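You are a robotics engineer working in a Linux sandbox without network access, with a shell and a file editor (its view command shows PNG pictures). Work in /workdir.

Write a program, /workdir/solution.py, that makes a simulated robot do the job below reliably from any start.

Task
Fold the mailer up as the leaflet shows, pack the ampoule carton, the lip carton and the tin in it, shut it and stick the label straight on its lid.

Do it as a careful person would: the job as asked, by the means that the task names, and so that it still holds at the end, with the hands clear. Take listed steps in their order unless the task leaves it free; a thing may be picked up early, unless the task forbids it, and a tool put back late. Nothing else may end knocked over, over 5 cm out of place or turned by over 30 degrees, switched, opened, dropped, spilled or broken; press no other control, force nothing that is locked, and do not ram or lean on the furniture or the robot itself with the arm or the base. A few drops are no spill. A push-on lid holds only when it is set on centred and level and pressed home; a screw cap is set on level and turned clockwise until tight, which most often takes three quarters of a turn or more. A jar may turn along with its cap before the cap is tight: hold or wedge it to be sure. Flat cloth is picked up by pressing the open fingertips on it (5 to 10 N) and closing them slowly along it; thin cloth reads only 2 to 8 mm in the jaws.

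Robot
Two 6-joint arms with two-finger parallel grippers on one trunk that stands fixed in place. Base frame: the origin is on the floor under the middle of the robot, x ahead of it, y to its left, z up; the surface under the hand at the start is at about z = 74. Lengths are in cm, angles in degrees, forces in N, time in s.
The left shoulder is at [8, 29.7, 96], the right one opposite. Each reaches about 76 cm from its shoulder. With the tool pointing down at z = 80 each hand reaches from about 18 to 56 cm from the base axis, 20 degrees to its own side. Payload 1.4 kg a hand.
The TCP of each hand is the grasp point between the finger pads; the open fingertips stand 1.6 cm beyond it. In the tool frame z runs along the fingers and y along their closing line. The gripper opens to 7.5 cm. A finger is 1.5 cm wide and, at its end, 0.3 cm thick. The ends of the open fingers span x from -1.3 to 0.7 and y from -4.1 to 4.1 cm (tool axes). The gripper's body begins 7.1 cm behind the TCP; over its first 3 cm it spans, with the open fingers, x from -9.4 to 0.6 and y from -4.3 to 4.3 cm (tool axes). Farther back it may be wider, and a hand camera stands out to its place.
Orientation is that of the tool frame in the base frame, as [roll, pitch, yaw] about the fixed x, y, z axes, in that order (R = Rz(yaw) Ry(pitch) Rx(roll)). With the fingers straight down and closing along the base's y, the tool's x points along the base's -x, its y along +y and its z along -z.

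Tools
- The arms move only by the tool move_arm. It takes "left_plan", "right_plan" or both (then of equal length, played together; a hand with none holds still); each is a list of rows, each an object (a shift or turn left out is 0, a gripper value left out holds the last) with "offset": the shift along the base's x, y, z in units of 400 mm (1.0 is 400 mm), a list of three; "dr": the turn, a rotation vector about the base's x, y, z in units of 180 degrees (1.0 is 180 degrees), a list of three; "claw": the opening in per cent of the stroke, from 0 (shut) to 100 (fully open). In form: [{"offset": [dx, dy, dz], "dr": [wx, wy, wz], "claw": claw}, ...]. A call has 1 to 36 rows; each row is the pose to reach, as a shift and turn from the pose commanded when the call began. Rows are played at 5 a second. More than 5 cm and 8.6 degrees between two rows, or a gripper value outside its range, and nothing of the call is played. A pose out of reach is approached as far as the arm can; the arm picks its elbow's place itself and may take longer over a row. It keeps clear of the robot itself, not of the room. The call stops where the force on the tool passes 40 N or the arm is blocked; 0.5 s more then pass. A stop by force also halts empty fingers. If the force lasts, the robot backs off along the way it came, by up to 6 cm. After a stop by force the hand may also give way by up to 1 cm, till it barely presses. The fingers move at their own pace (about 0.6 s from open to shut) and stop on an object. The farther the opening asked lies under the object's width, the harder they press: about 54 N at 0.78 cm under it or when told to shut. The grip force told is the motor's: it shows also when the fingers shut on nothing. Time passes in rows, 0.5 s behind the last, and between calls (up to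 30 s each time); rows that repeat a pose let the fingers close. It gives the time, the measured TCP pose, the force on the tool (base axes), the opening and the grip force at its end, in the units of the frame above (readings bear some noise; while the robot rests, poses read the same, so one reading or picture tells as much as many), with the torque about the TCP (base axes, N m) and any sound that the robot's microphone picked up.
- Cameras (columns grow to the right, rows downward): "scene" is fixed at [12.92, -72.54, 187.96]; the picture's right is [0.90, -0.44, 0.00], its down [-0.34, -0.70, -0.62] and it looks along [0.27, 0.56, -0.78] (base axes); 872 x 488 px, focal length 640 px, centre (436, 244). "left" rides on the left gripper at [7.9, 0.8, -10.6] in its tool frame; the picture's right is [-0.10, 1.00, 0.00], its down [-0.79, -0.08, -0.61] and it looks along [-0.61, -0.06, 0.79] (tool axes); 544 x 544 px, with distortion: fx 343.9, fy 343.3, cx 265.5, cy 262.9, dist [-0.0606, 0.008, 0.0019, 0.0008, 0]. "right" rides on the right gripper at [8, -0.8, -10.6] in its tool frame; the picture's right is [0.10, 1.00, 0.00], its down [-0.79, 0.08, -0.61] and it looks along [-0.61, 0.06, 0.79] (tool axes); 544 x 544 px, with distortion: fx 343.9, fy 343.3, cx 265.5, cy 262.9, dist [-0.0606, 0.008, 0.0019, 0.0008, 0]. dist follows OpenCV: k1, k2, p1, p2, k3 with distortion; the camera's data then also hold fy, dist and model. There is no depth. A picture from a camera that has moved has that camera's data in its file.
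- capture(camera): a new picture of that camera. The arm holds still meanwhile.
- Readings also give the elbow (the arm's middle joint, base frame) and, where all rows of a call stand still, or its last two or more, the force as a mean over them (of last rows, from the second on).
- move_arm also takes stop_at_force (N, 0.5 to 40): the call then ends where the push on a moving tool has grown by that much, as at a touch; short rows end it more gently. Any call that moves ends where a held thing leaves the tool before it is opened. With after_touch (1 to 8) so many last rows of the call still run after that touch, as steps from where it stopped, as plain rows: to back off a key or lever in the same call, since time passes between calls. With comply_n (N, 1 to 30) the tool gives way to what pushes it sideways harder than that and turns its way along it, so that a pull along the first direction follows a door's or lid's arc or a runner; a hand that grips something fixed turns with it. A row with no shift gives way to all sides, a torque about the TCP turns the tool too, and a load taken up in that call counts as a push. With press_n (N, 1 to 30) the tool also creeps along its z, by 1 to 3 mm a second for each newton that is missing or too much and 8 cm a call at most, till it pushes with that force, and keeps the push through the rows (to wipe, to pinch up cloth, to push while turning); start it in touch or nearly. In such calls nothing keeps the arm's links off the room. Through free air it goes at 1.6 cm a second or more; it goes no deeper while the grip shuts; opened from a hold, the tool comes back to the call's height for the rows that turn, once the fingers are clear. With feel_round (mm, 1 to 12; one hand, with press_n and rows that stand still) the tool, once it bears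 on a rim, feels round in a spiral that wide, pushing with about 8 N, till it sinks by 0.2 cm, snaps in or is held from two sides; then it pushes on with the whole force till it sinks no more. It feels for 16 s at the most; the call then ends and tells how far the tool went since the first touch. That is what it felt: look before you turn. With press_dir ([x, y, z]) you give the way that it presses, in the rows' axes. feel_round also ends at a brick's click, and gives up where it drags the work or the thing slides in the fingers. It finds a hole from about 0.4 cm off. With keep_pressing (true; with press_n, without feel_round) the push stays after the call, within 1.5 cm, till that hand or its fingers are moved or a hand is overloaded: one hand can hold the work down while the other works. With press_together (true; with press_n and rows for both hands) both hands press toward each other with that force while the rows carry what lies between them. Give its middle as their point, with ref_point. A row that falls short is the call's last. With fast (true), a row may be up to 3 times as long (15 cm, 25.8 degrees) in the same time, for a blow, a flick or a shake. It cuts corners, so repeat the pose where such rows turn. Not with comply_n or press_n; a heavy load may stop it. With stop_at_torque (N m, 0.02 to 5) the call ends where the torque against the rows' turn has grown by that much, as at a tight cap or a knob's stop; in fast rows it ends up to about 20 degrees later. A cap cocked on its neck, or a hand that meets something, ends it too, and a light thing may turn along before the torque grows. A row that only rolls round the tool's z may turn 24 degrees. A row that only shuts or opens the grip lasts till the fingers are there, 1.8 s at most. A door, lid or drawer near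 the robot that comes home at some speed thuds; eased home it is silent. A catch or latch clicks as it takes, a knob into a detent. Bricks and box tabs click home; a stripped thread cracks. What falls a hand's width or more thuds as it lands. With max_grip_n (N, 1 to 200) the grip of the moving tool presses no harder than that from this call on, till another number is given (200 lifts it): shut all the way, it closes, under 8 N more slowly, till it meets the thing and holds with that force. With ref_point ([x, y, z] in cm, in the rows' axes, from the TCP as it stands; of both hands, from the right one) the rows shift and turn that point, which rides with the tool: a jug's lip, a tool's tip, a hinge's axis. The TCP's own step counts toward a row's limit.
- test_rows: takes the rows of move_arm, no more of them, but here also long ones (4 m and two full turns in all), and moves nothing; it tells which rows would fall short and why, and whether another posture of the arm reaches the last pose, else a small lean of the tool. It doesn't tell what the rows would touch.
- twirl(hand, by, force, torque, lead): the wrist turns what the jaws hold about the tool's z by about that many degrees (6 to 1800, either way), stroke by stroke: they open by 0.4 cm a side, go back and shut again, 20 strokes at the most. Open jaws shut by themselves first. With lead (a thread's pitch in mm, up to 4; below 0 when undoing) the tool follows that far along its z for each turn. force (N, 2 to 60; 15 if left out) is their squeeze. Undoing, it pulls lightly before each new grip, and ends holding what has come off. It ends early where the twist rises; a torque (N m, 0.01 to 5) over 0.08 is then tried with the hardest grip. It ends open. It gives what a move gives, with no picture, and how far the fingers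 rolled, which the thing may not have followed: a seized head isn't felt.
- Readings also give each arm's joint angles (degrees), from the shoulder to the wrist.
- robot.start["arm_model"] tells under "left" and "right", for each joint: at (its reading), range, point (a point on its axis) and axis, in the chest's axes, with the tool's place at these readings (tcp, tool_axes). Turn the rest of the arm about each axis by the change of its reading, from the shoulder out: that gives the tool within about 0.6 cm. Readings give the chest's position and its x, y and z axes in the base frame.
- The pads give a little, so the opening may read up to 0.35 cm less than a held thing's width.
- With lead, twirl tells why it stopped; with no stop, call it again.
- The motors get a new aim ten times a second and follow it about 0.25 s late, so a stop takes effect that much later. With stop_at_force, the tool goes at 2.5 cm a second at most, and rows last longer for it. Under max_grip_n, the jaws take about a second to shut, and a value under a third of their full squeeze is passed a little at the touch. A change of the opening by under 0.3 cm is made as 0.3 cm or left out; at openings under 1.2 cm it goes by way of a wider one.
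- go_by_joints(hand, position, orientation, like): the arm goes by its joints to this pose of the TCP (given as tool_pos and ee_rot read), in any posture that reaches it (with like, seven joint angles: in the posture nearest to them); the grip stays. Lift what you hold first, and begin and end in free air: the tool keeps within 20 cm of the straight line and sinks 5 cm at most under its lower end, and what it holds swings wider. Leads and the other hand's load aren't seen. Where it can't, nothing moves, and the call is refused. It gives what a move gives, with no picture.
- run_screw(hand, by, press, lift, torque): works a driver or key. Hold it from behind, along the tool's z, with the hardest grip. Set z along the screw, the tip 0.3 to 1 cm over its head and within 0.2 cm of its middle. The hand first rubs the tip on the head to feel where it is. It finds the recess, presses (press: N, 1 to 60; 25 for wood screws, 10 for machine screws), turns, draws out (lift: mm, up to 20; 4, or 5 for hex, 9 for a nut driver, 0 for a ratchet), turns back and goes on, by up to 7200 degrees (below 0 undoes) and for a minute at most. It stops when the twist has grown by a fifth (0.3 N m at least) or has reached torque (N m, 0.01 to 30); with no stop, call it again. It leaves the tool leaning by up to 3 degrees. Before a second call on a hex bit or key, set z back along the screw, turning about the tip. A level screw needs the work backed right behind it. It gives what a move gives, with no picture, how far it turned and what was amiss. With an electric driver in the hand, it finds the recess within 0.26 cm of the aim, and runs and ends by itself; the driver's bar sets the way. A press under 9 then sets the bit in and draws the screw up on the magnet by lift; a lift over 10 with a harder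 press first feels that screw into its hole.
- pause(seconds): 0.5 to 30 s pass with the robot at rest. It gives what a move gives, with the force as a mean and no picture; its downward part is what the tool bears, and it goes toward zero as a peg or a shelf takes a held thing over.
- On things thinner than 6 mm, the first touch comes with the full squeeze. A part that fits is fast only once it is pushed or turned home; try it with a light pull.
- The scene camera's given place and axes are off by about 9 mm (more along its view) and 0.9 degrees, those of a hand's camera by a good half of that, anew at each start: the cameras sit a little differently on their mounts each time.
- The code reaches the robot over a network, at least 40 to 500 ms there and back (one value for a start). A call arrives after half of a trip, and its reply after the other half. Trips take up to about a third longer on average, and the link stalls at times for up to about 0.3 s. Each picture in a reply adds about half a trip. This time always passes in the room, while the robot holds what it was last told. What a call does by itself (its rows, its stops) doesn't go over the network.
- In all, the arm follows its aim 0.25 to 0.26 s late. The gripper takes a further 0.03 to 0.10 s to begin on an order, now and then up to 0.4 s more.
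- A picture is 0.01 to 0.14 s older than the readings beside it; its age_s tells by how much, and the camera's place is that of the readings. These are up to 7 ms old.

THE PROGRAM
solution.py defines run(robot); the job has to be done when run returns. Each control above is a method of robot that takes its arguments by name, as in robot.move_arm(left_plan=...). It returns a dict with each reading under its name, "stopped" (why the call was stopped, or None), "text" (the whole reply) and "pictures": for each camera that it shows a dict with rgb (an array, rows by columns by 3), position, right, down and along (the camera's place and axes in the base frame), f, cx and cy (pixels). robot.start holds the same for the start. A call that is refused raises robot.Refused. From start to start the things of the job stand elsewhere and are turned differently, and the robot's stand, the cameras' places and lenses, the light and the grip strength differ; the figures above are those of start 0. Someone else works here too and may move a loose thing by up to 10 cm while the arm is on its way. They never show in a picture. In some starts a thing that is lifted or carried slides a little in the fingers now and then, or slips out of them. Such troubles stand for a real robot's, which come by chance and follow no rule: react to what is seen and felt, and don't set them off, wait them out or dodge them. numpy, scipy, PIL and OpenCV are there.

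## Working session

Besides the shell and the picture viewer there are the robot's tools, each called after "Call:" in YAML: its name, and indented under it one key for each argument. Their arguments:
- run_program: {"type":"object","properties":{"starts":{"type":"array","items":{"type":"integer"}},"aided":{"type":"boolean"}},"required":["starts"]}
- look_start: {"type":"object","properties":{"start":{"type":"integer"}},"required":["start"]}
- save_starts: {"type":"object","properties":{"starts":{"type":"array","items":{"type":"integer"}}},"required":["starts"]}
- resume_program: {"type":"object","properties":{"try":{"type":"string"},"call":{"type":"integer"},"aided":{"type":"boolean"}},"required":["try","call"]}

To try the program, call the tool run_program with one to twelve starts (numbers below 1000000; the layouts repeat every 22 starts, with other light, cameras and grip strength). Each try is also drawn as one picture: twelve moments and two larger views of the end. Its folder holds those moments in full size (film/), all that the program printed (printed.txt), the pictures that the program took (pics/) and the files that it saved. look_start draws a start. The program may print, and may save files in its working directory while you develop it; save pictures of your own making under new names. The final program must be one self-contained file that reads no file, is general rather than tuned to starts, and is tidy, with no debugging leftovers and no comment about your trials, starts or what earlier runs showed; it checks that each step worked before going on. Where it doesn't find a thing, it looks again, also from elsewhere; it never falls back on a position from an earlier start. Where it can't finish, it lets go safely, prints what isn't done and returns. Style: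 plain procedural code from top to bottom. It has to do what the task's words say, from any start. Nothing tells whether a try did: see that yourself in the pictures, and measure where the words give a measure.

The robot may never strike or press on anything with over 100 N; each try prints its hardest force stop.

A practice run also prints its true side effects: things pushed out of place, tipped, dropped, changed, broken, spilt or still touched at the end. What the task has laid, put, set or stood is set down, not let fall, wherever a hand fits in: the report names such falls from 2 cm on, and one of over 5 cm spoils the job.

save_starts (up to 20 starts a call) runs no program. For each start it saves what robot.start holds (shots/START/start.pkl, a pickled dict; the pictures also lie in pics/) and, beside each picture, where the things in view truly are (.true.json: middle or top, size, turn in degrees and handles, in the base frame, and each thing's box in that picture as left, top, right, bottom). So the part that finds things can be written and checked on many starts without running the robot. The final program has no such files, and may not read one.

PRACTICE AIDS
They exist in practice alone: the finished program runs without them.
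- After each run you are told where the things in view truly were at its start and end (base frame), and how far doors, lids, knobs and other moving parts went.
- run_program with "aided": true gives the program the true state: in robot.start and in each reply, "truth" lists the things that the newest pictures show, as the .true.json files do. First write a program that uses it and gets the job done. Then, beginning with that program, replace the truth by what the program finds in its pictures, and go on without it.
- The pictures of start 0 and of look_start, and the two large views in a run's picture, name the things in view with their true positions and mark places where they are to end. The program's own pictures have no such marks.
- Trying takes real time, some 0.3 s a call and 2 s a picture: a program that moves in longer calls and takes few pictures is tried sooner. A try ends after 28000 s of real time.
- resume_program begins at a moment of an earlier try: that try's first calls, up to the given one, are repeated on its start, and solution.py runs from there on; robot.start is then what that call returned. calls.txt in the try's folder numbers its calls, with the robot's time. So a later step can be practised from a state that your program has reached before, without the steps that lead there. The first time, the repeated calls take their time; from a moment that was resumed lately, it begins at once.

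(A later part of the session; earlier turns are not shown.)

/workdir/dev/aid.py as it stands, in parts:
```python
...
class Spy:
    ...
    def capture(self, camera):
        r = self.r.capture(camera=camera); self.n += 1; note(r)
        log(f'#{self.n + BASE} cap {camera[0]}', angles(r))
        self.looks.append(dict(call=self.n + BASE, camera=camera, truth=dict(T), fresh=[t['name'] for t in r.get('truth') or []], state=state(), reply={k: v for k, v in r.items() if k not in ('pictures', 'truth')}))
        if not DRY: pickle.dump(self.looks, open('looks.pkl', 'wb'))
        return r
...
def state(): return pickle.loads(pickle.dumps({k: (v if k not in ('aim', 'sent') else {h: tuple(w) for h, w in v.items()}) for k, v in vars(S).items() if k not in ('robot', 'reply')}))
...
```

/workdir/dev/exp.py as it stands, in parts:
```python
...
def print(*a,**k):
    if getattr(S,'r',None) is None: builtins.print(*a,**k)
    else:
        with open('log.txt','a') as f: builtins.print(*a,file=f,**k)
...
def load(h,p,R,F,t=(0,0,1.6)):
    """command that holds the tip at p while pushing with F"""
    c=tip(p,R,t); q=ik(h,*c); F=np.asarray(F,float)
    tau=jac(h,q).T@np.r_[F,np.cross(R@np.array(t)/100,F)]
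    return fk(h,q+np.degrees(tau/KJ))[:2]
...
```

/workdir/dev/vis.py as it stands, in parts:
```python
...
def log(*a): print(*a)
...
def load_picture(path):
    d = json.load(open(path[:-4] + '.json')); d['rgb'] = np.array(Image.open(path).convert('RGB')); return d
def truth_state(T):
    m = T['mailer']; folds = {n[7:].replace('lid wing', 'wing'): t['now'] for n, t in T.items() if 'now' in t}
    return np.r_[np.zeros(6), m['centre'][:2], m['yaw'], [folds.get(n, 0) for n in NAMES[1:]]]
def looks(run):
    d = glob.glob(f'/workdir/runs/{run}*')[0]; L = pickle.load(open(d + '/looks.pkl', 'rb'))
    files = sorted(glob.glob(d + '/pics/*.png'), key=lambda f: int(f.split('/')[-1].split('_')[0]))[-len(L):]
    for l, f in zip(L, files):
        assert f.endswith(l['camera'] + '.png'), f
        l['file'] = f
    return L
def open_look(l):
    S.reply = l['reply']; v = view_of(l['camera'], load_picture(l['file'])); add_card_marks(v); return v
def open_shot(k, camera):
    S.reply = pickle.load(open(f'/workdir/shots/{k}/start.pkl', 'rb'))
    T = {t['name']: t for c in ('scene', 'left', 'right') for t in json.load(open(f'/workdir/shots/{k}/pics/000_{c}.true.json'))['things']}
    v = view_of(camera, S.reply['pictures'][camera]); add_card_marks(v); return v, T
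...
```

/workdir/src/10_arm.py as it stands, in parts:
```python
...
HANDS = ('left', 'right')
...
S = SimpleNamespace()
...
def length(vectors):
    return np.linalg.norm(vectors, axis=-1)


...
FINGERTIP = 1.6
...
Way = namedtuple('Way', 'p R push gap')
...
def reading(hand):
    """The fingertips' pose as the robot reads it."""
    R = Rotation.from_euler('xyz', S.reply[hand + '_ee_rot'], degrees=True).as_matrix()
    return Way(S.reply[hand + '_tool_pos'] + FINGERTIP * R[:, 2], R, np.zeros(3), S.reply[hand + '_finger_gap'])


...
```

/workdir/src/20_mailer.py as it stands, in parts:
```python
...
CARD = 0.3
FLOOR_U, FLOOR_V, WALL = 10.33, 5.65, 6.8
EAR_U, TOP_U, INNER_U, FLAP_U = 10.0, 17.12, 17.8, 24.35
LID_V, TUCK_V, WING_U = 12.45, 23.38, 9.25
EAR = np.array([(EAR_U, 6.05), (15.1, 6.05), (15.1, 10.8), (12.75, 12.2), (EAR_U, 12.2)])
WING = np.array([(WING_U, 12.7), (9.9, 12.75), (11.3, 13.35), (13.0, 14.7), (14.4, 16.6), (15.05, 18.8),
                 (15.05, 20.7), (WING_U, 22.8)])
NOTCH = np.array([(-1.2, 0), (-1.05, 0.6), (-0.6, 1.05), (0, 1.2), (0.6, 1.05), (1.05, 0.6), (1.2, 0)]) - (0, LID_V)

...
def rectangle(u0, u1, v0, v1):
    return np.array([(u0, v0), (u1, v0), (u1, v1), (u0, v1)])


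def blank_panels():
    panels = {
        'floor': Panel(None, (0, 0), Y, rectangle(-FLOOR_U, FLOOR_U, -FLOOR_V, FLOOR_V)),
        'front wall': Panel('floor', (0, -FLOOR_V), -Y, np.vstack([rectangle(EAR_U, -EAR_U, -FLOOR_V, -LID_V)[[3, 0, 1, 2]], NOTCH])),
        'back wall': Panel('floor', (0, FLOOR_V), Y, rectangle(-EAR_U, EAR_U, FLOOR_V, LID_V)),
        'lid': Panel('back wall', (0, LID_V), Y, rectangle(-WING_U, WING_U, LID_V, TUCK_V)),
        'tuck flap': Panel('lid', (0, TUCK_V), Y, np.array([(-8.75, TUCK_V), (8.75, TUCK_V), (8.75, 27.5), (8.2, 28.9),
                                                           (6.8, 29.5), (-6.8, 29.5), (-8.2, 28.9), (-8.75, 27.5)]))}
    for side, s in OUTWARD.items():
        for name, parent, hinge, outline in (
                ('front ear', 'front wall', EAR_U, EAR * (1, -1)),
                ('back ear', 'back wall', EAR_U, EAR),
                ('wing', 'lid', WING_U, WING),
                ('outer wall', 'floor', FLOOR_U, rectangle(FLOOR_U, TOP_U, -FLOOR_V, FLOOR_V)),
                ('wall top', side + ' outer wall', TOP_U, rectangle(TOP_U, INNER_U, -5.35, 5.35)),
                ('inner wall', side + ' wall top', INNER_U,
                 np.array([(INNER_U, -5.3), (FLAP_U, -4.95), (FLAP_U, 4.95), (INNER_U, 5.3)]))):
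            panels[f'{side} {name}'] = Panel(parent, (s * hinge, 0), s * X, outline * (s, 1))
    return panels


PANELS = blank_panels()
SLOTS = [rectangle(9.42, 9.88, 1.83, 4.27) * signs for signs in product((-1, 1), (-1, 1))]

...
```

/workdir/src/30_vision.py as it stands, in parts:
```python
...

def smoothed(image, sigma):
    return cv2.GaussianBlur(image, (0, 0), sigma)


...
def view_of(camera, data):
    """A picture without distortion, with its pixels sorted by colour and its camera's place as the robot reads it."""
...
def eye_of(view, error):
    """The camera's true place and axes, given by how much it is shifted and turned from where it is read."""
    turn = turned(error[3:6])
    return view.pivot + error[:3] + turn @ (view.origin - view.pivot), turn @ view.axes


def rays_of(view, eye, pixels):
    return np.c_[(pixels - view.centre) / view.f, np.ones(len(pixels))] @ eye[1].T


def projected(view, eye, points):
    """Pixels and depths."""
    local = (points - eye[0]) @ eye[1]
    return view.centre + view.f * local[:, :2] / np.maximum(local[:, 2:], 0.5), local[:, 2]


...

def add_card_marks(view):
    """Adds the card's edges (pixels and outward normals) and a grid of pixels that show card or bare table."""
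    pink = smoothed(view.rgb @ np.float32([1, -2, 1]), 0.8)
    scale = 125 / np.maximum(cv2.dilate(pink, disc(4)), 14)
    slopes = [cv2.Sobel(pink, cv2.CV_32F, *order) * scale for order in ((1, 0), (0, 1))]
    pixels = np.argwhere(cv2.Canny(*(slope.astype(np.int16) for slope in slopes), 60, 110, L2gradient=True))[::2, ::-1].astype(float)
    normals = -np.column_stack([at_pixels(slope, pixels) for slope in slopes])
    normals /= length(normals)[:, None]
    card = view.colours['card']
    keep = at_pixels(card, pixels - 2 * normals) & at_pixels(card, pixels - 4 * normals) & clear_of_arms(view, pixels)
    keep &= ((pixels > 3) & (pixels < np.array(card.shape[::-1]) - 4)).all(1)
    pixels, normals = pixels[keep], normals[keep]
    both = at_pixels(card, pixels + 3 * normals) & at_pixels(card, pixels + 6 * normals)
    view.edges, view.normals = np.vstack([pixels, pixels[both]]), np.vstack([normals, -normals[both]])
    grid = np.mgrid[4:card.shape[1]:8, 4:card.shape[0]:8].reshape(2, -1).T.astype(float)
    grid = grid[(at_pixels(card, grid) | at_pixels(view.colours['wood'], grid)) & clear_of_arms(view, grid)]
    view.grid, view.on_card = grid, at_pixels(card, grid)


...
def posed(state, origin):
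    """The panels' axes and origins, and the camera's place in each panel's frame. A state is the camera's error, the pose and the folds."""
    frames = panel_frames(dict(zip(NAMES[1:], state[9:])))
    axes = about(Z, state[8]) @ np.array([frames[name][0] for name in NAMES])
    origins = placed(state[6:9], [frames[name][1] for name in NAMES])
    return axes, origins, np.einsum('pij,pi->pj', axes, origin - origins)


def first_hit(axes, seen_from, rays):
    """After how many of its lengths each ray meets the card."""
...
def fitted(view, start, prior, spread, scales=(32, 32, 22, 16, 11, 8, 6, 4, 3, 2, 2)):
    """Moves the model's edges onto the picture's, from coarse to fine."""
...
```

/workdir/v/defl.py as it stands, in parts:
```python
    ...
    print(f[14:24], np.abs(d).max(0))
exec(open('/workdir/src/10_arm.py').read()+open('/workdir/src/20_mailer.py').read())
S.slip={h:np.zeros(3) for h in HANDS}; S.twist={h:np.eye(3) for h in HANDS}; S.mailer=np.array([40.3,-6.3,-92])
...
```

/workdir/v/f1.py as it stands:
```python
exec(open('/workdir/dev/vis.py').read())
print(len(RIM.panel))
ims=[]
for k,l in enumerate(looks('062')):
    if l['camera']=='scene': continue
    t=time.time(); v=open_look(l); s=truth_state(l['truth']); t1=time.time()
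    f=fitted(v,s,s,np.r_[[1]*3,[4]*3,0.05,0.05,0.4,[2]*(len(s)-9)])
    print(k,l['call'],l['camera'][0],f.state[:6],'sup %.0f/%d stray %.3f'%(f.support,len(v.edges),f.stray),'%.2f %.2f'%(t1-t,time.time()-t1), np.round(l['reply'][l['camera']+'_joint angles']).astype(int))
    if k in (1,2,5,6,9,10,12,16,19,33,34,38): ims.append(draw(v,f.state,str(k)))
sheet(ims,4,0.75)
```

View /workdir/v/a.png

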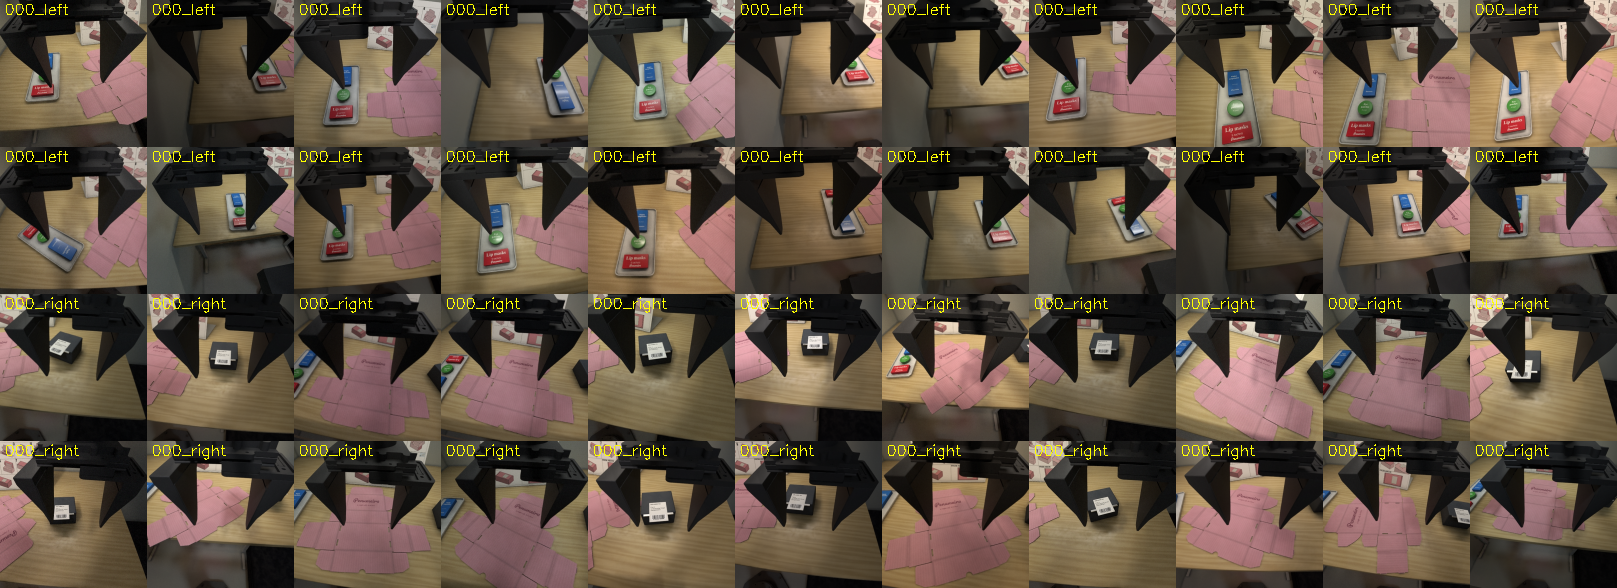

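```bash
cd /workdir && python3 - <<'E'
import pickle,json,glob
L=pickle.load(open('runs/062_start1/looks.pkl','rb'))
print(L[1]['reply']); print(json.load(open('runs/062_start1/pics/012_left.json')))
E
sed -n 5,8p runs/062_start1/calls.txt | cut -c1-200
python3 - <<'E'
p='/workdir/dev/vis.py'; s=open(p).read()
s=s.replace("""    S.reply = l['reply']; v = view_of(l['camera'], load_picture(l['file'])); add_card_marks(v); return v""","""    d = load_picture(l['file']); S.reply = dict(l['reply'])
    if 'left_ee_rot' not in S.reply:
        st = pickle.load(open('/workdir/shots/%d/start.pkl' % (int(l['file'].split('start')[1].split('/')[0]) % 22), 'rb'))
        for h in HANDS:
            w = Way(*l['state']['aim'][h]); p, R = w.p - FINGERTIP * w.R[:, 2], w.R
            if h == l['camera']:
                ax = lambda d: Rotation.from_matrix(np.column_stack([d['right'], d['down'], d['along']])).as_matrix()
                R0 = Rotation.from_euler('xyz', st[h + '_ee_rot'], degrees=True).as_matrix(); d0 = st['pictures'][h]
                R = ax(d) @ ax(d0).T @ R0; p = np.array(d['position']) - R @ R0.T @ (d0['position'] - np.array(st[h + '_tool_pos']))
            S.reply.update({h + '_tool_pos': p, h + '_ee_rot': Rotation.from_matrix(R).as_euler('xyz', degrees=True), h + '_finger_gap': w.gap})
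    v = view_of(l['camera'], d); add_card_marks(v); return v""")
open(p,'w').write(s)
p='/workdir/dev/aid.py'; s=open(p).read()
s=s.replace("reply={k: v for k, v in r.items() if","reply={k: v for k, v in S.reply.items() if")
open(p,'w').write(s)
E
sed -i "s/np.round(l\['reply'\]\[l\['camera'\]+'_joint angles'\])/np.round(joints_of(l['camera'],[reading(l['camera'])])[0])/" v/f1.py; python3 v/f1.py
```

```text
{'stopped': None, 'text': 'taken', 'taken': ''}
{'position': [41.29, 7.52, 90.91], 'right': [0.7638, 0.4463, -0.4662], 'down': [0.599, -0.2214, 0.7696], 'along': [0.2403, -0.867, -0.4365], 'f': 343.9, 'cx': 265.5, 'cy': 262.9, 'fy': 343.3, 'dist': [-0.0606, 0.008, 0.0019, 0.0008, 0], 'model': 'radial', 'age_s': 0.04}
5 13.5 s move_arm
6 13.6 s capture
7 18.4 s move_arm
8 21.1 s move_arm
3194
1 9 l [ 0.05  0.51 -0.78  0.74  0.7   1.3 ] sup 496/972 stray 0.032 0.06 0.03 [ 32  64  40  66  56 -13]
2 14 r [ 0.36 -0.46 -0.21 -1.53  0.65 -1.32] sup 379/732 stray 0.012 0.05 0.03 [ 51  28 118  32 101 -23]
3 27 r [ 0.29 -0.44 -0.52 -1.3   1.05 -0.48] sup 255/411 stray 0.009 0.04 0.03 [ 49   3 133  26  89 -38]
4 29 r [ 0.36 -0.56 -0.25 -1.58 -0.22 -0.73] sup 342/683 stray 0.015 0.04 0.03 [ 50  27 120  31 101 -27]
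5 42 r [ 0.13 -0.12 -0.48 -1.66  0.82 -1.3 ] sup 250/358 stray 0.008 0.04 0.03 [ 46   3 134  26  87 -44]
6 53 r [ 0.13 -0.33 -0.64 -0.69  1.09  0.03] sup 365/610 stray 0.018 0.04 0.04 [ 35  10 129  24  83 -56]
7 57 l [ 0.26  0.63 -0.89  0.07  0.7   1.81] sup 366/551 stray 0.006 0.04 0.03 [ 45  28 100  26  77 -40]
8 61 r [-0.06  0.22 -0.18 -0.48  1.7  -0.58] sup 349/558 stray 0.016 0.04 0.03 [ 10   0 141  30  63 -81]
9 76 r [-0.05  0.5  -0.6  -0.04  1.45 -0.12] sup 455/769 stray 0.015 0.04 0.03 [  9  16 121  34  63 -81]
10 82 r [ 0.05 -0.36 -0.29 -1.12  1.59 -0.19] sup 349/629 stray 0.013 0.04 0.03 [ 29  19 112  35  69 -65]
11 86 l [ 0.41  0.23 -0.72 -0.2   1.05  1.23] sup 308/544 stray 0.044 0.04 0.04 [ 38   6 137  10  74 -43]
12 101 l [ 0.3   0.04 -0.86 -0.41  1.06  1.54] sup 542/1093 stray 0.061 0.04 0.04 [ 30  18 122  15  70 -51]
14 113 l [-0.17  0.51 -0.89  0.4   0.54  1.76] sup 719/1313 stray 0.014 0.04 0.04 [38 44 76 44 77 19]
15 117 r [ 0.55  0.43 -0.42  0.32  0.59 -0.36] sup 379/582 stray 0.014 0.04 0.03 [ -4  33 109  33  90  -7]
16 122 r [ 0.53  0.54 -0.28  0.28  1.78 -0.41] sup 366/615 stray 0.016 0.04 0.03 [ -4  32 107  36  90  -7]
17 126 r [ 0.65  0.76 -0.13  0.84  1.58 -0.48] sup 525/972 stray 0.044 0.04 0.04 [-19  27 114  32  55 -15]
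18 130 l [-0.26  0.35 -0.92  0.5   0.68  1.35] sup 578/1137 stray 0.025 0.04 0.04 [35 51 62 50 76 16]
19 134 r [ 0.17  0.21 -0.21 -0.47 -0.21 -0.44] sup 458/884 stray 0.017 0.03 0.03 [ 9 46 85 41 91  6]
20 139 r [ 0.19  0.17 -0.22 -0.3   0.16 -0.73] sup 419/840 stray 0.019 0.04 0.03 [ 8 46 85 41 91  5]
21 143 r [ 0.23  0.42 -0.14  0.14  1.3  -0.67] sup 402/884 stray 0.021 0.04 0.03 [-5 48 82 47 45 -3]
22 147 r [ 0.16 -0.16 -0.38 -0.71  1.28 -0.73] sup 601/1350 stray 0.033 0.04 0.04 [23 32 96 44 69 -2]
23 151 l [-0.17  0.19 -0.68  0.02 -0.48  1.15] sup 405/685 stray 0.080 0.04 0.03 [ 18  33 109  32  95  19]
24 156 l [-0.25  0.06 -0.7  -0.06 -0.45  1.27] sup 428/739 stray 0.091 0.04 0.03 [ 17  31 109  34  95  18]
25 160 l [-0.28 -0.26 -0.73 -0.37  0.6   1.57] sup 535/1383 stray 0.147 0.04 0.04 [  5  25 117  25  64  12]
26 164 r [ 0.31 -0.08 -0.58 -0.52  1.38 -0.24] sup 526/1066 stray 0.030 0.04 0.03 [20 32 96 36 74 21]
27 168 l [-0.47  0.53 -0.51  1.21 -1.06  2.05] sup 418/741 stray 0.015 0.04 0.03 [25 53 73 46 97 26]
28 173 l [-0.55  0.49 -0.7   0.1  -0.55  1.6 ] sup 360/633 stray 0.017 0.03 0.02 [25 52 73 46 98 26]
29 177 l [-0.48 -0.07 -0.76 -0.46  0.84  1.55] sup 435/1371 stray 0.102 0.04 0.04 [12 40 97 17 54 27]
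30 181 l [-0.19  0.44 -1.04  0.12  1.14  1.63] sup 636/1250 stray 0.023 0.04 0.04 [ 43  30 101  21  95  48]
31 185 r [ 0.33  0.07  0.16 -0.61  1.23 -0.33] sup 376/698 stray 0.009 0.04 0.03 [16 66 36 81 90 13]
32 189 r [ 0.55 -0.19 -0.32 -0.51  1.78 -0.15] sup 291/927 stray 0.065 0.04 0.03 [ 27  27 148 -55 110  12]
33 194 r [ 0.21 -0.04 -0.4  -0.55  0.32 -0.94] sup 292/654 stray 0.008 0.04 0.03 [17 46 65 71 90 15]
34 198 r [ 0.51 -0.18 -0.34 -0.99  0.58  0.04] sup 244/569 stray 0.072 0.04 0.03 [ 28  24 150 -51 112  14]
35 202 l [-0.25 -0.45 -0.43 -0.63  0.96  1.44] sup 367/1316 stray 0.142 0.04 0.03 [ -4  15 146 -18  53  22]
36 247 r [ 0.39  0.7   0.09  0.91  0.49 -0.87] sup 442/1141 stray 0.058 0.04 0.04 [-30  29 119  26  39 -18]
```

View /workdir/v/a.png

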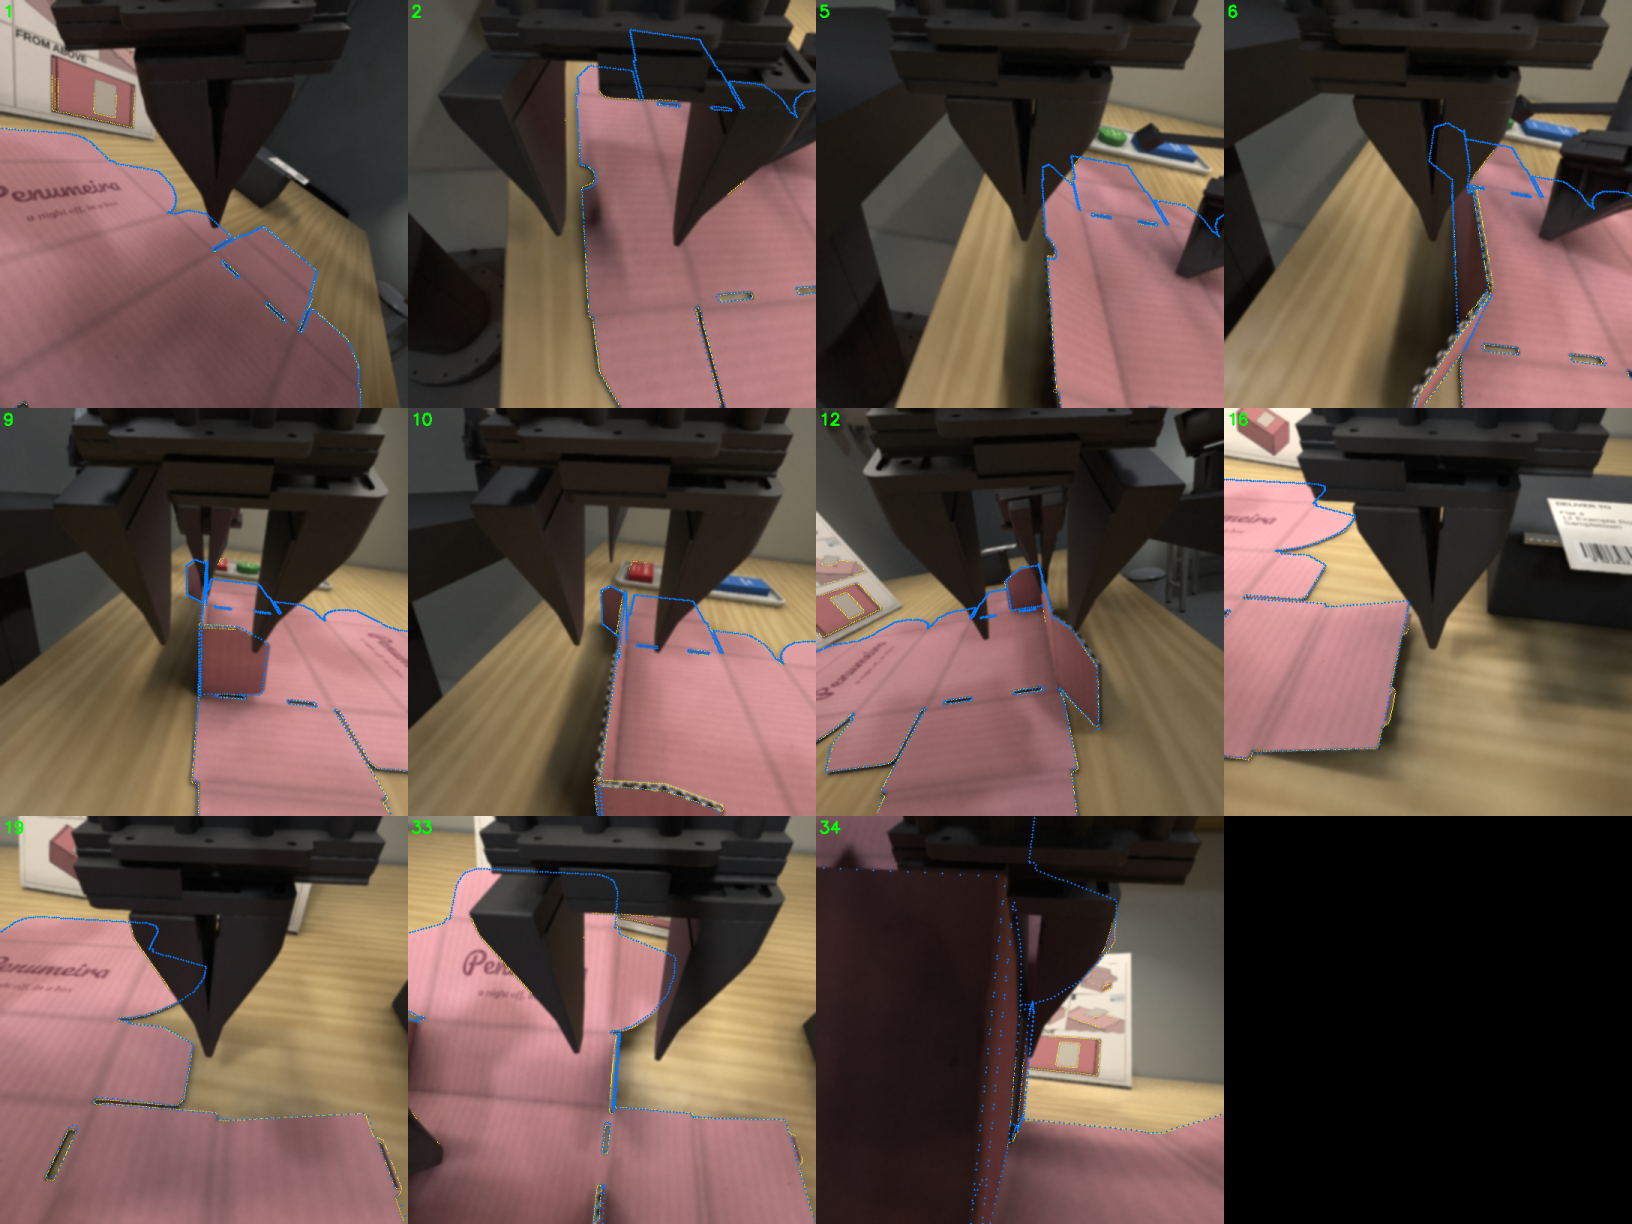

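```bash
cd /workdir && cat > v/f2.py <<'E'
exec(open('/workdir/dev/vis.py').read())
pts=[]
def collect(v,f):
    eye=eye_of(v,f.state); axes,org,seen=posed(f.state,eye[0]); rays=rays_of(v,eye,v.edges)
    loc=rays@axes; reach=(np.sign(seen[:,2:])*CARD/2-seen[:,2:])/loc[...,2]
    xy=seen[:,None,:2]+reach[...,None]*loc[...,:2]
    inner=rays_of(v,eye,v.edges-4*v.normals); d=first_hit(axes,seen,inner)
    li=inner@axes; ri=(np.sign(seen[:,2:])*CARD/2-seen[:,2:])/li[...,2]
    k=np.argmin(abs(ri-d),0); n=np.arange(len(k))
    ok=np.isfinite(d)&(reach[k,n]/np.maximum(abs(loc[k,n,2]),.05)<45)
    pts.append(xy[k,n][ok])
for k in range(22):
    for c in ('left','right','scene'):
        v,T=open_shot(k,c)
        if v.on_card.sum()<(250 if c!='scene' else 50): continue
        s=truth_state(T); f=fitted(v,s,s,np.r_[[1]*3,[4 if c!='scene' else 1.5]*3,0.05,0.05,0.4,[0.1]*(len(s)-9)])
        print(k,c[0],f.state[:6],'sup %.0f/%d stray %.3f'%(f.support,len(v.edges),f.stray))
        if c!='scene': collect(v,f)
for k,l in enumerate(looks('062')):
    if l['camera']=='scene': continue
    v=open_look(l); s=truth_state(l['truth'])
    f=fitted(v,s,s,np.r_[[1]*3,[4]*3,0.05,0.05,0.4,[2]*(len(s)-9)]); collect(v,f)
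P=np.vstack(pts); P[:,0]=abs(P[:,0]); np.save('v/P.npy',P)
k=36; im=np.full((44*k,26*k,3),255,np.uint8); px=lambda p:(int((p[0]+.5)*k),int((30.5-p[1])*k))
for i in range(26): cv2.line(im,px((i,-14)),px((i,31)),(225,225,225) if i%5 else (170,170,170))
for j in range(-13,31): cv2.line(im,px((-1,j)),px((26,j)),(225,225,225) if j%5 else (170,170,170))
for p in P: cv2.circle(im,px(p),0,(0,0,0))
for o in [p.outline for p in PANELS.values()]+SLOTS: cv2.polylines(im,[np.array([px(p) for p in o])],True,(0,0,255),1)
cv2.imwrite('v/a.png',im)
E
python3 v/f2.py
```

```text
0 l [ 0.42  0.03 -0.32  0.91 -3.44  0.85] sup 426/755 stray 0.049
0 s [ 0.21  0.18 -0.04  0.   -0.67 -0.04] sup 253/757 stray 0.191
1 r [ 0.37  0.74 -0.4   1.06  0.59 -1.01] sup 227/425 stray 0.016
1 s [-0.28 -0.04 -0.31 -0.1   1.2   0.01] sup 525/1402 stray 0.174
2 l [ 0.14 -0.43 -0.24 -0.4  -1.74  2.87] sup 372/758 stray 0.068
2 r [ 0.44 -0.27 -0.1  -0.96 -1.62  2.57] sup 558/1053 stray 0.047
2 s [ 0.03  0.05 -0.42  0.39  0.39  0.62] sup 334/829 stray 0.190
3 r [-0.49  0.14 -0.09  0.83 -1.27  1.9 ] sup 582/1083 stray 0.059
3 s [ 0.08  0.17 -0.14 -0.6  -0.09  0.76] sup 191/737 stray 0.327
4 l [ 0.13  0.05 -0.66  2.66 -0.15 -1.65] sup 493/1031 stray 0.062
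4 s [ 0.32  0.89 -1.27 -0.31 -0.02 -0.71] sup 474/1210 stray 0.138
5 r [ 0.34  0.29  0.24  0.44 -0.22 -1.15] sup 58/238 stray 0.067
5 s [-0.29  0.11 -0.04  0.01  0.34  0.54] sup 438/955 stray 0.139
6 r [-0.22  0.59  0.11  3.34 -2.84 -0.86] sup 452/645 stray 0.032
6 s [-0.7  -0.68  0.55  0.7   0.5   0.35] sup 384/824 stray 0.093
7 l [ 0.38 -0.28 -0.56 -0.11 -2.65 -1.69] sup 409/716 stray 0.071
7 s [-0.02 -0.01  0.31 -0.49  0.05 -0.25] sup 382/1040 stray 0.200
8 l [ 0.14 -0.63  0.06 -0.81 -2.63  1.84] sup 356/760 stray 0.104
8 r [ 0.18 -0.06 -0.26 -2.16 -1.6   5.08] sup 702/1271 stray 0.031
8 s [-0.04  0.26 -0.13  0.43  0.93  0.13] sup 171/536 stray 0.208
9 l [ 0.01 -0.58 -0.05  0.72 -2.83  0.77] sup 333/644 stray 0.060
9 r [-1.49  1.74 -0.2   3.89 -3.64 -0.2 ] sup 631/1145 stray 0.033
9 s [-0.02  0.15  0.33 -0.22  0.24 -0.23] sup 400/1002 stray 0.159
10 l [ 0.02 -0.4  -0.35  1.56  0.92  0.63] sup 511/1003 stray 0.054
10 s [ 0.12  0.2  -1.03 -0.49  0.15 -0.38] sup 496/1311 stray 0.165
11 l [ 1.12  0.15 -0.19  1.94  3.57  4.41] sup 408/1028 stray 0.066
11 r [-0.24 -0.13 -0.13 -0.09 -3.34 -2.53] sup 303/422 stray 0.041
11 s [-0.16 -0.43  0.19 -0.18  0.4  -0.19] sup 270/985 stray 0.268
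12 r [ 0.52 -0.52 -0.79 -0.56  0.24 -2.03] sup 510/766 stray 0.018
12 s [ 0.61  1.84 -0.57  0.15  0.22 -0.32] sup 406/1142 stray 0.152
13 l [-0.25  0.24  0.07  0.91  2.86  1.27] sup 404/711 stray 0.049
13 r [-0.13 -1.23  0.47 -1.46  2.8   0.53] sup 660/1111 stray 0.019
13 s [ 0.43  0.66 -0.29  0.03 -0.1  -0.36] sup 290/690 stray 0.143
14 l [-0.12  0.71 -0.67  2.26  4.2  -0.51] sup 228/502 stray 0.067
14 r [-0.28  0.31  0.26  0.59 -0.67 -0.04] sup 681/1283 stray 0.028
14 s [ 0.52  0.38 -0.18 -1.05 -0.89 -0.34] sup 383/1057 stray 0.162
15 l [ 0.44 -0.17 -0.34 -1.27  1.8   4.66] sup 266/506 stray 0.049
15 r [0.54 0.59 0.39 0.57 3.24 0.08] sup 180/295 stray 0.010
15 s [-0.02  0.11 -0.53 -0.35  0.69 -0.91] sup 705/1513 stray 0.115
16 r [0.32 0.57 0.61 0.91 2.6  0.64] sup 152/378 stray 0.041
16 s [ 0.28  0.26 -1.32  0.01  0.15  0.1 ] sup 375/977 stray 0.230
17 r [ 0.58 -0.35 -0.8  -1.09  0.11 -0.8 ] sup 618/1116 stray 0.021
17 s [ 0.54  1.46 -1.31 -1.13  0.23  0.42] sup 428/1024 stray 0.121
18 s [ 0.21  0.26 -0.11 -0.65  0.53  1.28] sup 208/508 stray 0.096
19 r [-0.    1.62 -0.56  2.92 -1.22 -4.44] sup 593/911 stray 0.015
19 s [ 0.16  0.21  0.11 -0.3  -0.19 -0.55] sup 302/830 stray 0.174
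20 r [-0.17  0.53 -0.45 -1.94 -2.53  0.55] sup 567/1037 stray 0.041
20 s [ 0.2  -0.66  0.   -1.06 -0.73 -0.17] sup 360/839 stray 0.153
21 l [-0.26 -0.24  0.05 -1.31  1.24  0.21] sup 363/529 stray 0.031
21 r [ 0.42  0.48 -0.41 -0.72 -0.04  0.82] sup 398/586 stray 0.008
21 s [ 0.71  1.1  -0.8  -1.1   0.86 -0.11] sup 435/984 stray 0.109
```

View /workdir/v/a.png

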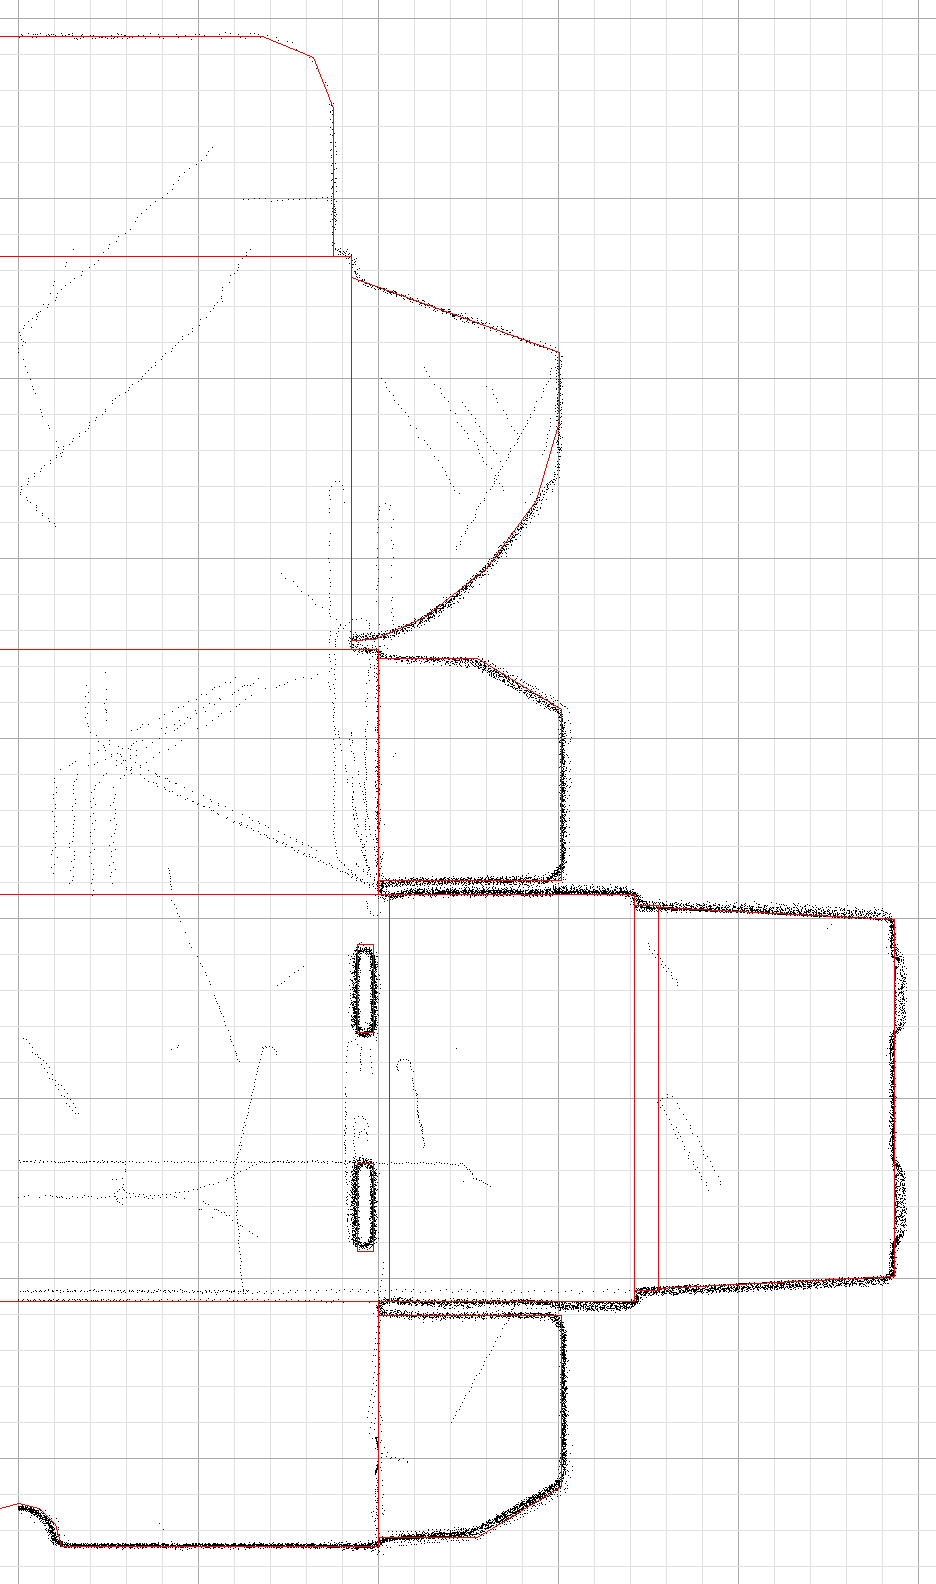

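```bash
cd /workdir && python3 - <<'E'
p='/workdir/src/20_mailer.py'; s=open(p).read()
s=s.replace("EAR = np.array([(EAR_U, 6.05), (15.1, 6.05), (15.1, 10.8), (12.75, 12.2), (EAR_U, 12.2)])","EAR = np.array([(EAR_U, 6.03), (15.1, 6.03), (15.1, 10.75), (12.7, 12.1), (EAR_U, 12.2)])")
s=s.replace("(WING_U, 12.7), (9.9, 12.75), (11.3, 13.35), (13.0, 14.7), (14.4, 16.6), (15.05, 18.8),\n                 (15.05, 20.7), (WING_U, 22.8)])","(WING_U, 12.72), (10.2, 12.85), (11.4, 13.35), (13.05, 14.7), (15.02, 17.3), (15.02, 20.7), (WING_U, 22.85)])")
s=s.replace("NOTCH = np.array([(-1.2, 0), (-1.05, 0.6), (-0.6, 1.05), (0, 1.2), (0.6, 1.05), (1.05, 0.6), (1.2, 0)]) - (0, LID_V)","NOTCH = np.array([(-1.15, 0), (-0.95, 0.55), (-0.55, 0.92), (0, 1.05), (0.55, 0.92), (0.95, 0.55), (1.15, 0)]) - (0, LID_V)\nTAB = np.array([(FLAP_U, 1.85), (FLAP_U + 0.25, 2.2), (FLAP_U + 0.25, 3.65), (FLAP_U, 4.0)])")
s=s.replace("np.array([(INNER_U, -5.3), (FLAP_U, -4.95), (FLAP_U, 4.95), (INNER_U, 5.3)]))):","np.array([(INNER_U, -5.3), (FLAP_U, -5), *TAB[::-1] * (1, -1), *TAB, (FLAP_U, 5), (INNER_U, 5.3)]))):")
s=s.replace("rectangle(9.42, 9.88, 1.83, 4.27)","rectangle(9.42, 9.88, 1.77, 4.12)").replace("10.0, 17.12, 17.8, 24.35","10.0, 17.12, 17.8, 24.32")
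open(p,'w').write(s)
E
cat > v/f3.py <<'E'
exec(open('/workdir/dev/vis.py').read())
ims=[]
for k in (0,2,8,13,19,9):
    for c in HANDS:
        v,T=open_shot(k,c); r=reading(c); eye=(v.origin,v.axes)
        for s in (-1,1):
            P=np.array([r.p+r.R@(x,s*(r.gap/2+y),0) for x,y in ((.5,0),(.5,.3),(-.6,.3),(-.6,0))]); px=projected(v,eye,P)[0]; m=np.round(px.mean(0)).astype(int)
            im=np.clip(v.rgb[m[1]-35:m[1]+55,m[0]-35:m[0]+35,::-1]*1.6,0,255).astype(np.uint8); im=cv2.resize(im,None,fx=3,fy=3,interpolation=cv2.INTER_CUBIC)
            cv2.polylines(im,[np.round((px-m+35.5)*3-.5).astype(int)],True,(0,255,0),1); ims.append(im)
cv2.imwrite('v/a.png',np.vstack([np.hstack(ims[k:k+8]) for k in range(0,24,8)]))
E
python3 v/f3.py
```

```text
(no output)
```

View /workdir/v/a.png

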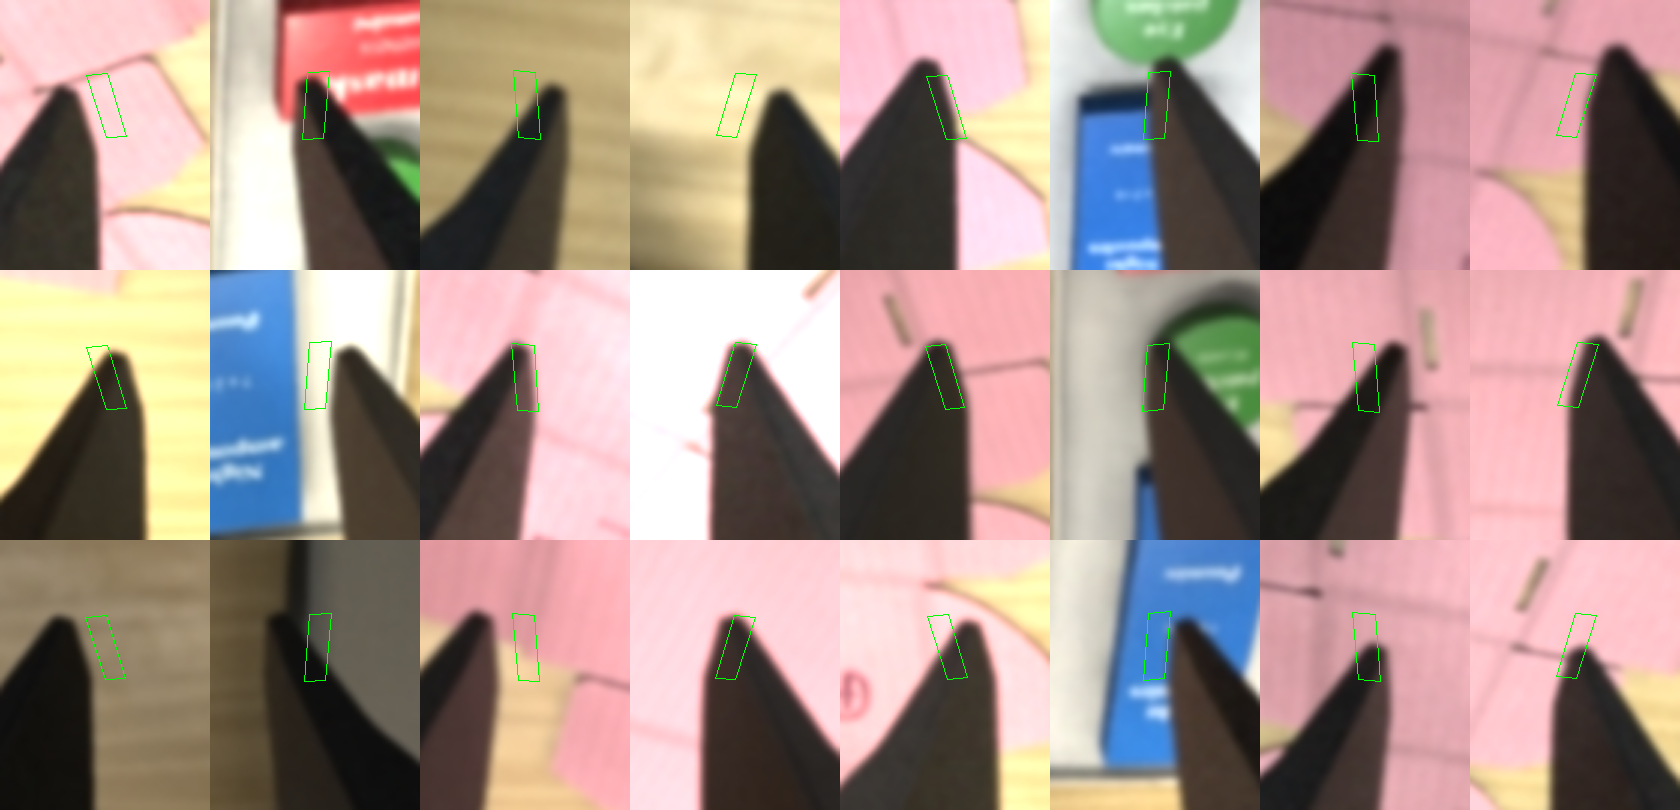

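```bash
cd /workdir && python3 - <<'E'
p='/workdir/src/30_vision.py'; s=open(p).read()
new='''def mount_error(view):
    """How far a hand's camera sits from its given place, in tool axes, from the outline of the open fingertips."""
    tips, eye = reading(view.camera), (view.origin, view.axes)
    points, normals = [], []
    for side in (-1, 1):
        corners = tips.p + (FINGER_END * (1, side, 1) + side * tips.gap / 2 * Y) @ tips.R.T
        pixels = projected(view, eye, corners)[0]
        for k in range(len(corners) - 1):
            normal = (pixels[k + 1] - pixels[k])[::-1] * (1, -1)
            points += [*np.linspace(corners[k], corners[k + 1], 8)[1:-1]]
            normals += [normal / length(normal) * np.sign(normal @ (pixels[k] - pixels.mean(0)))] * 6
    shade, best = np.log(view.bright), np.zeros(3)
    for step in (0.09, 0.02):
        shifts = best + step * np.array([*product(range(-14, 15), range(-14, 15), range(-16, 17, 2))]) @ view.axes.T
        pixels = projected(view, eye, (points - shifts[:, None]).reshape(-1, 3))[0].reshape(len(shifts), -1, 2)
        outer, inner = (cv2.remap(shade, np.float32(pixels + side * np.array(normals)), None, cv2.INTER_LINEAR) for side in (2, -2))
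        contrast = np.minimum((np.exp(outer - inner) - 1) / (np.exp(outer - inner) + 1), 0.9)
        best, found = shifts[contrast.mean(1).argmax()], contrast[contrast.mean(1).argmax()]
    return best @ tips.R if np.percentile(found, 15) > 0.15 else None


'''
s=s.replace("def add_card_marks", new+"def add_card_marks")
s=s.replace("def smoothed(image","FINGER_END = np.array([(-1.2, 0, -0.95), (-0.6, 0, 0), (0.5, 0, 0), (0.5, 0.3, 0), (0.5, 0.62, -1.3)])\n\n\ndef smoothed(image").replace("pictures\n\nFINGER_END","pictures\n\nFINGER_END")
open(p,'w').write(s)
E
cat > v/f3.py <<'E'
exec(open('/workdir/dev/vis.py').read())
ims=[]; M=[]
for k in range(22):
    for c in HANDS:
        v,T=open_shot(k,c); r=reading(c); t=time.time(); m=mount_error(v)
        if m is None: print(k,c,'none'); continue
        M.append(m@r.R.T@v.axes)
        if k not in (0,2,8,13,19,9): continue
        eye=(v.origin+r.R@m,v.axes)
        for s in (-1,1):
            P=r.p+(FINGER_END*(1,s,1)+s*r.gap/2*Y)@r.R.T; px=projected(v,eye,P)[0]; m=np.round(px[2]).astype(int)
            im=np.clip(v.rgb[m[1]-12:m[1]+48,m[0]-26:m[0]+26,::-1]*1.4,0,255).astype(np.uint8); im=cv2.resize(im,None,fx=4,fy=4,interpolation=cv2.INTER_CUBIC)
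            cv2.polylines(im,[np.round((px-m+(26.5,12.5))*4-.5).astype(int)],False,(0,255,0),1); ims.append(im)
print(np.mean(M,0),np.std(M,0),np.abs(M).max(0),time.time()-t)
cv2.imwrite('v/a.png',np.vstack([np.hstack(ims[k:k+8]) for k in range(0,len(ims)-7,8)]))
E
python3 v/f3.py
```

```text
11 right none
[ 0.02 -0.08  0.38] [0.32 0.32 0.56] [0.99 0.81 1.68] 0.09664702415466309
```

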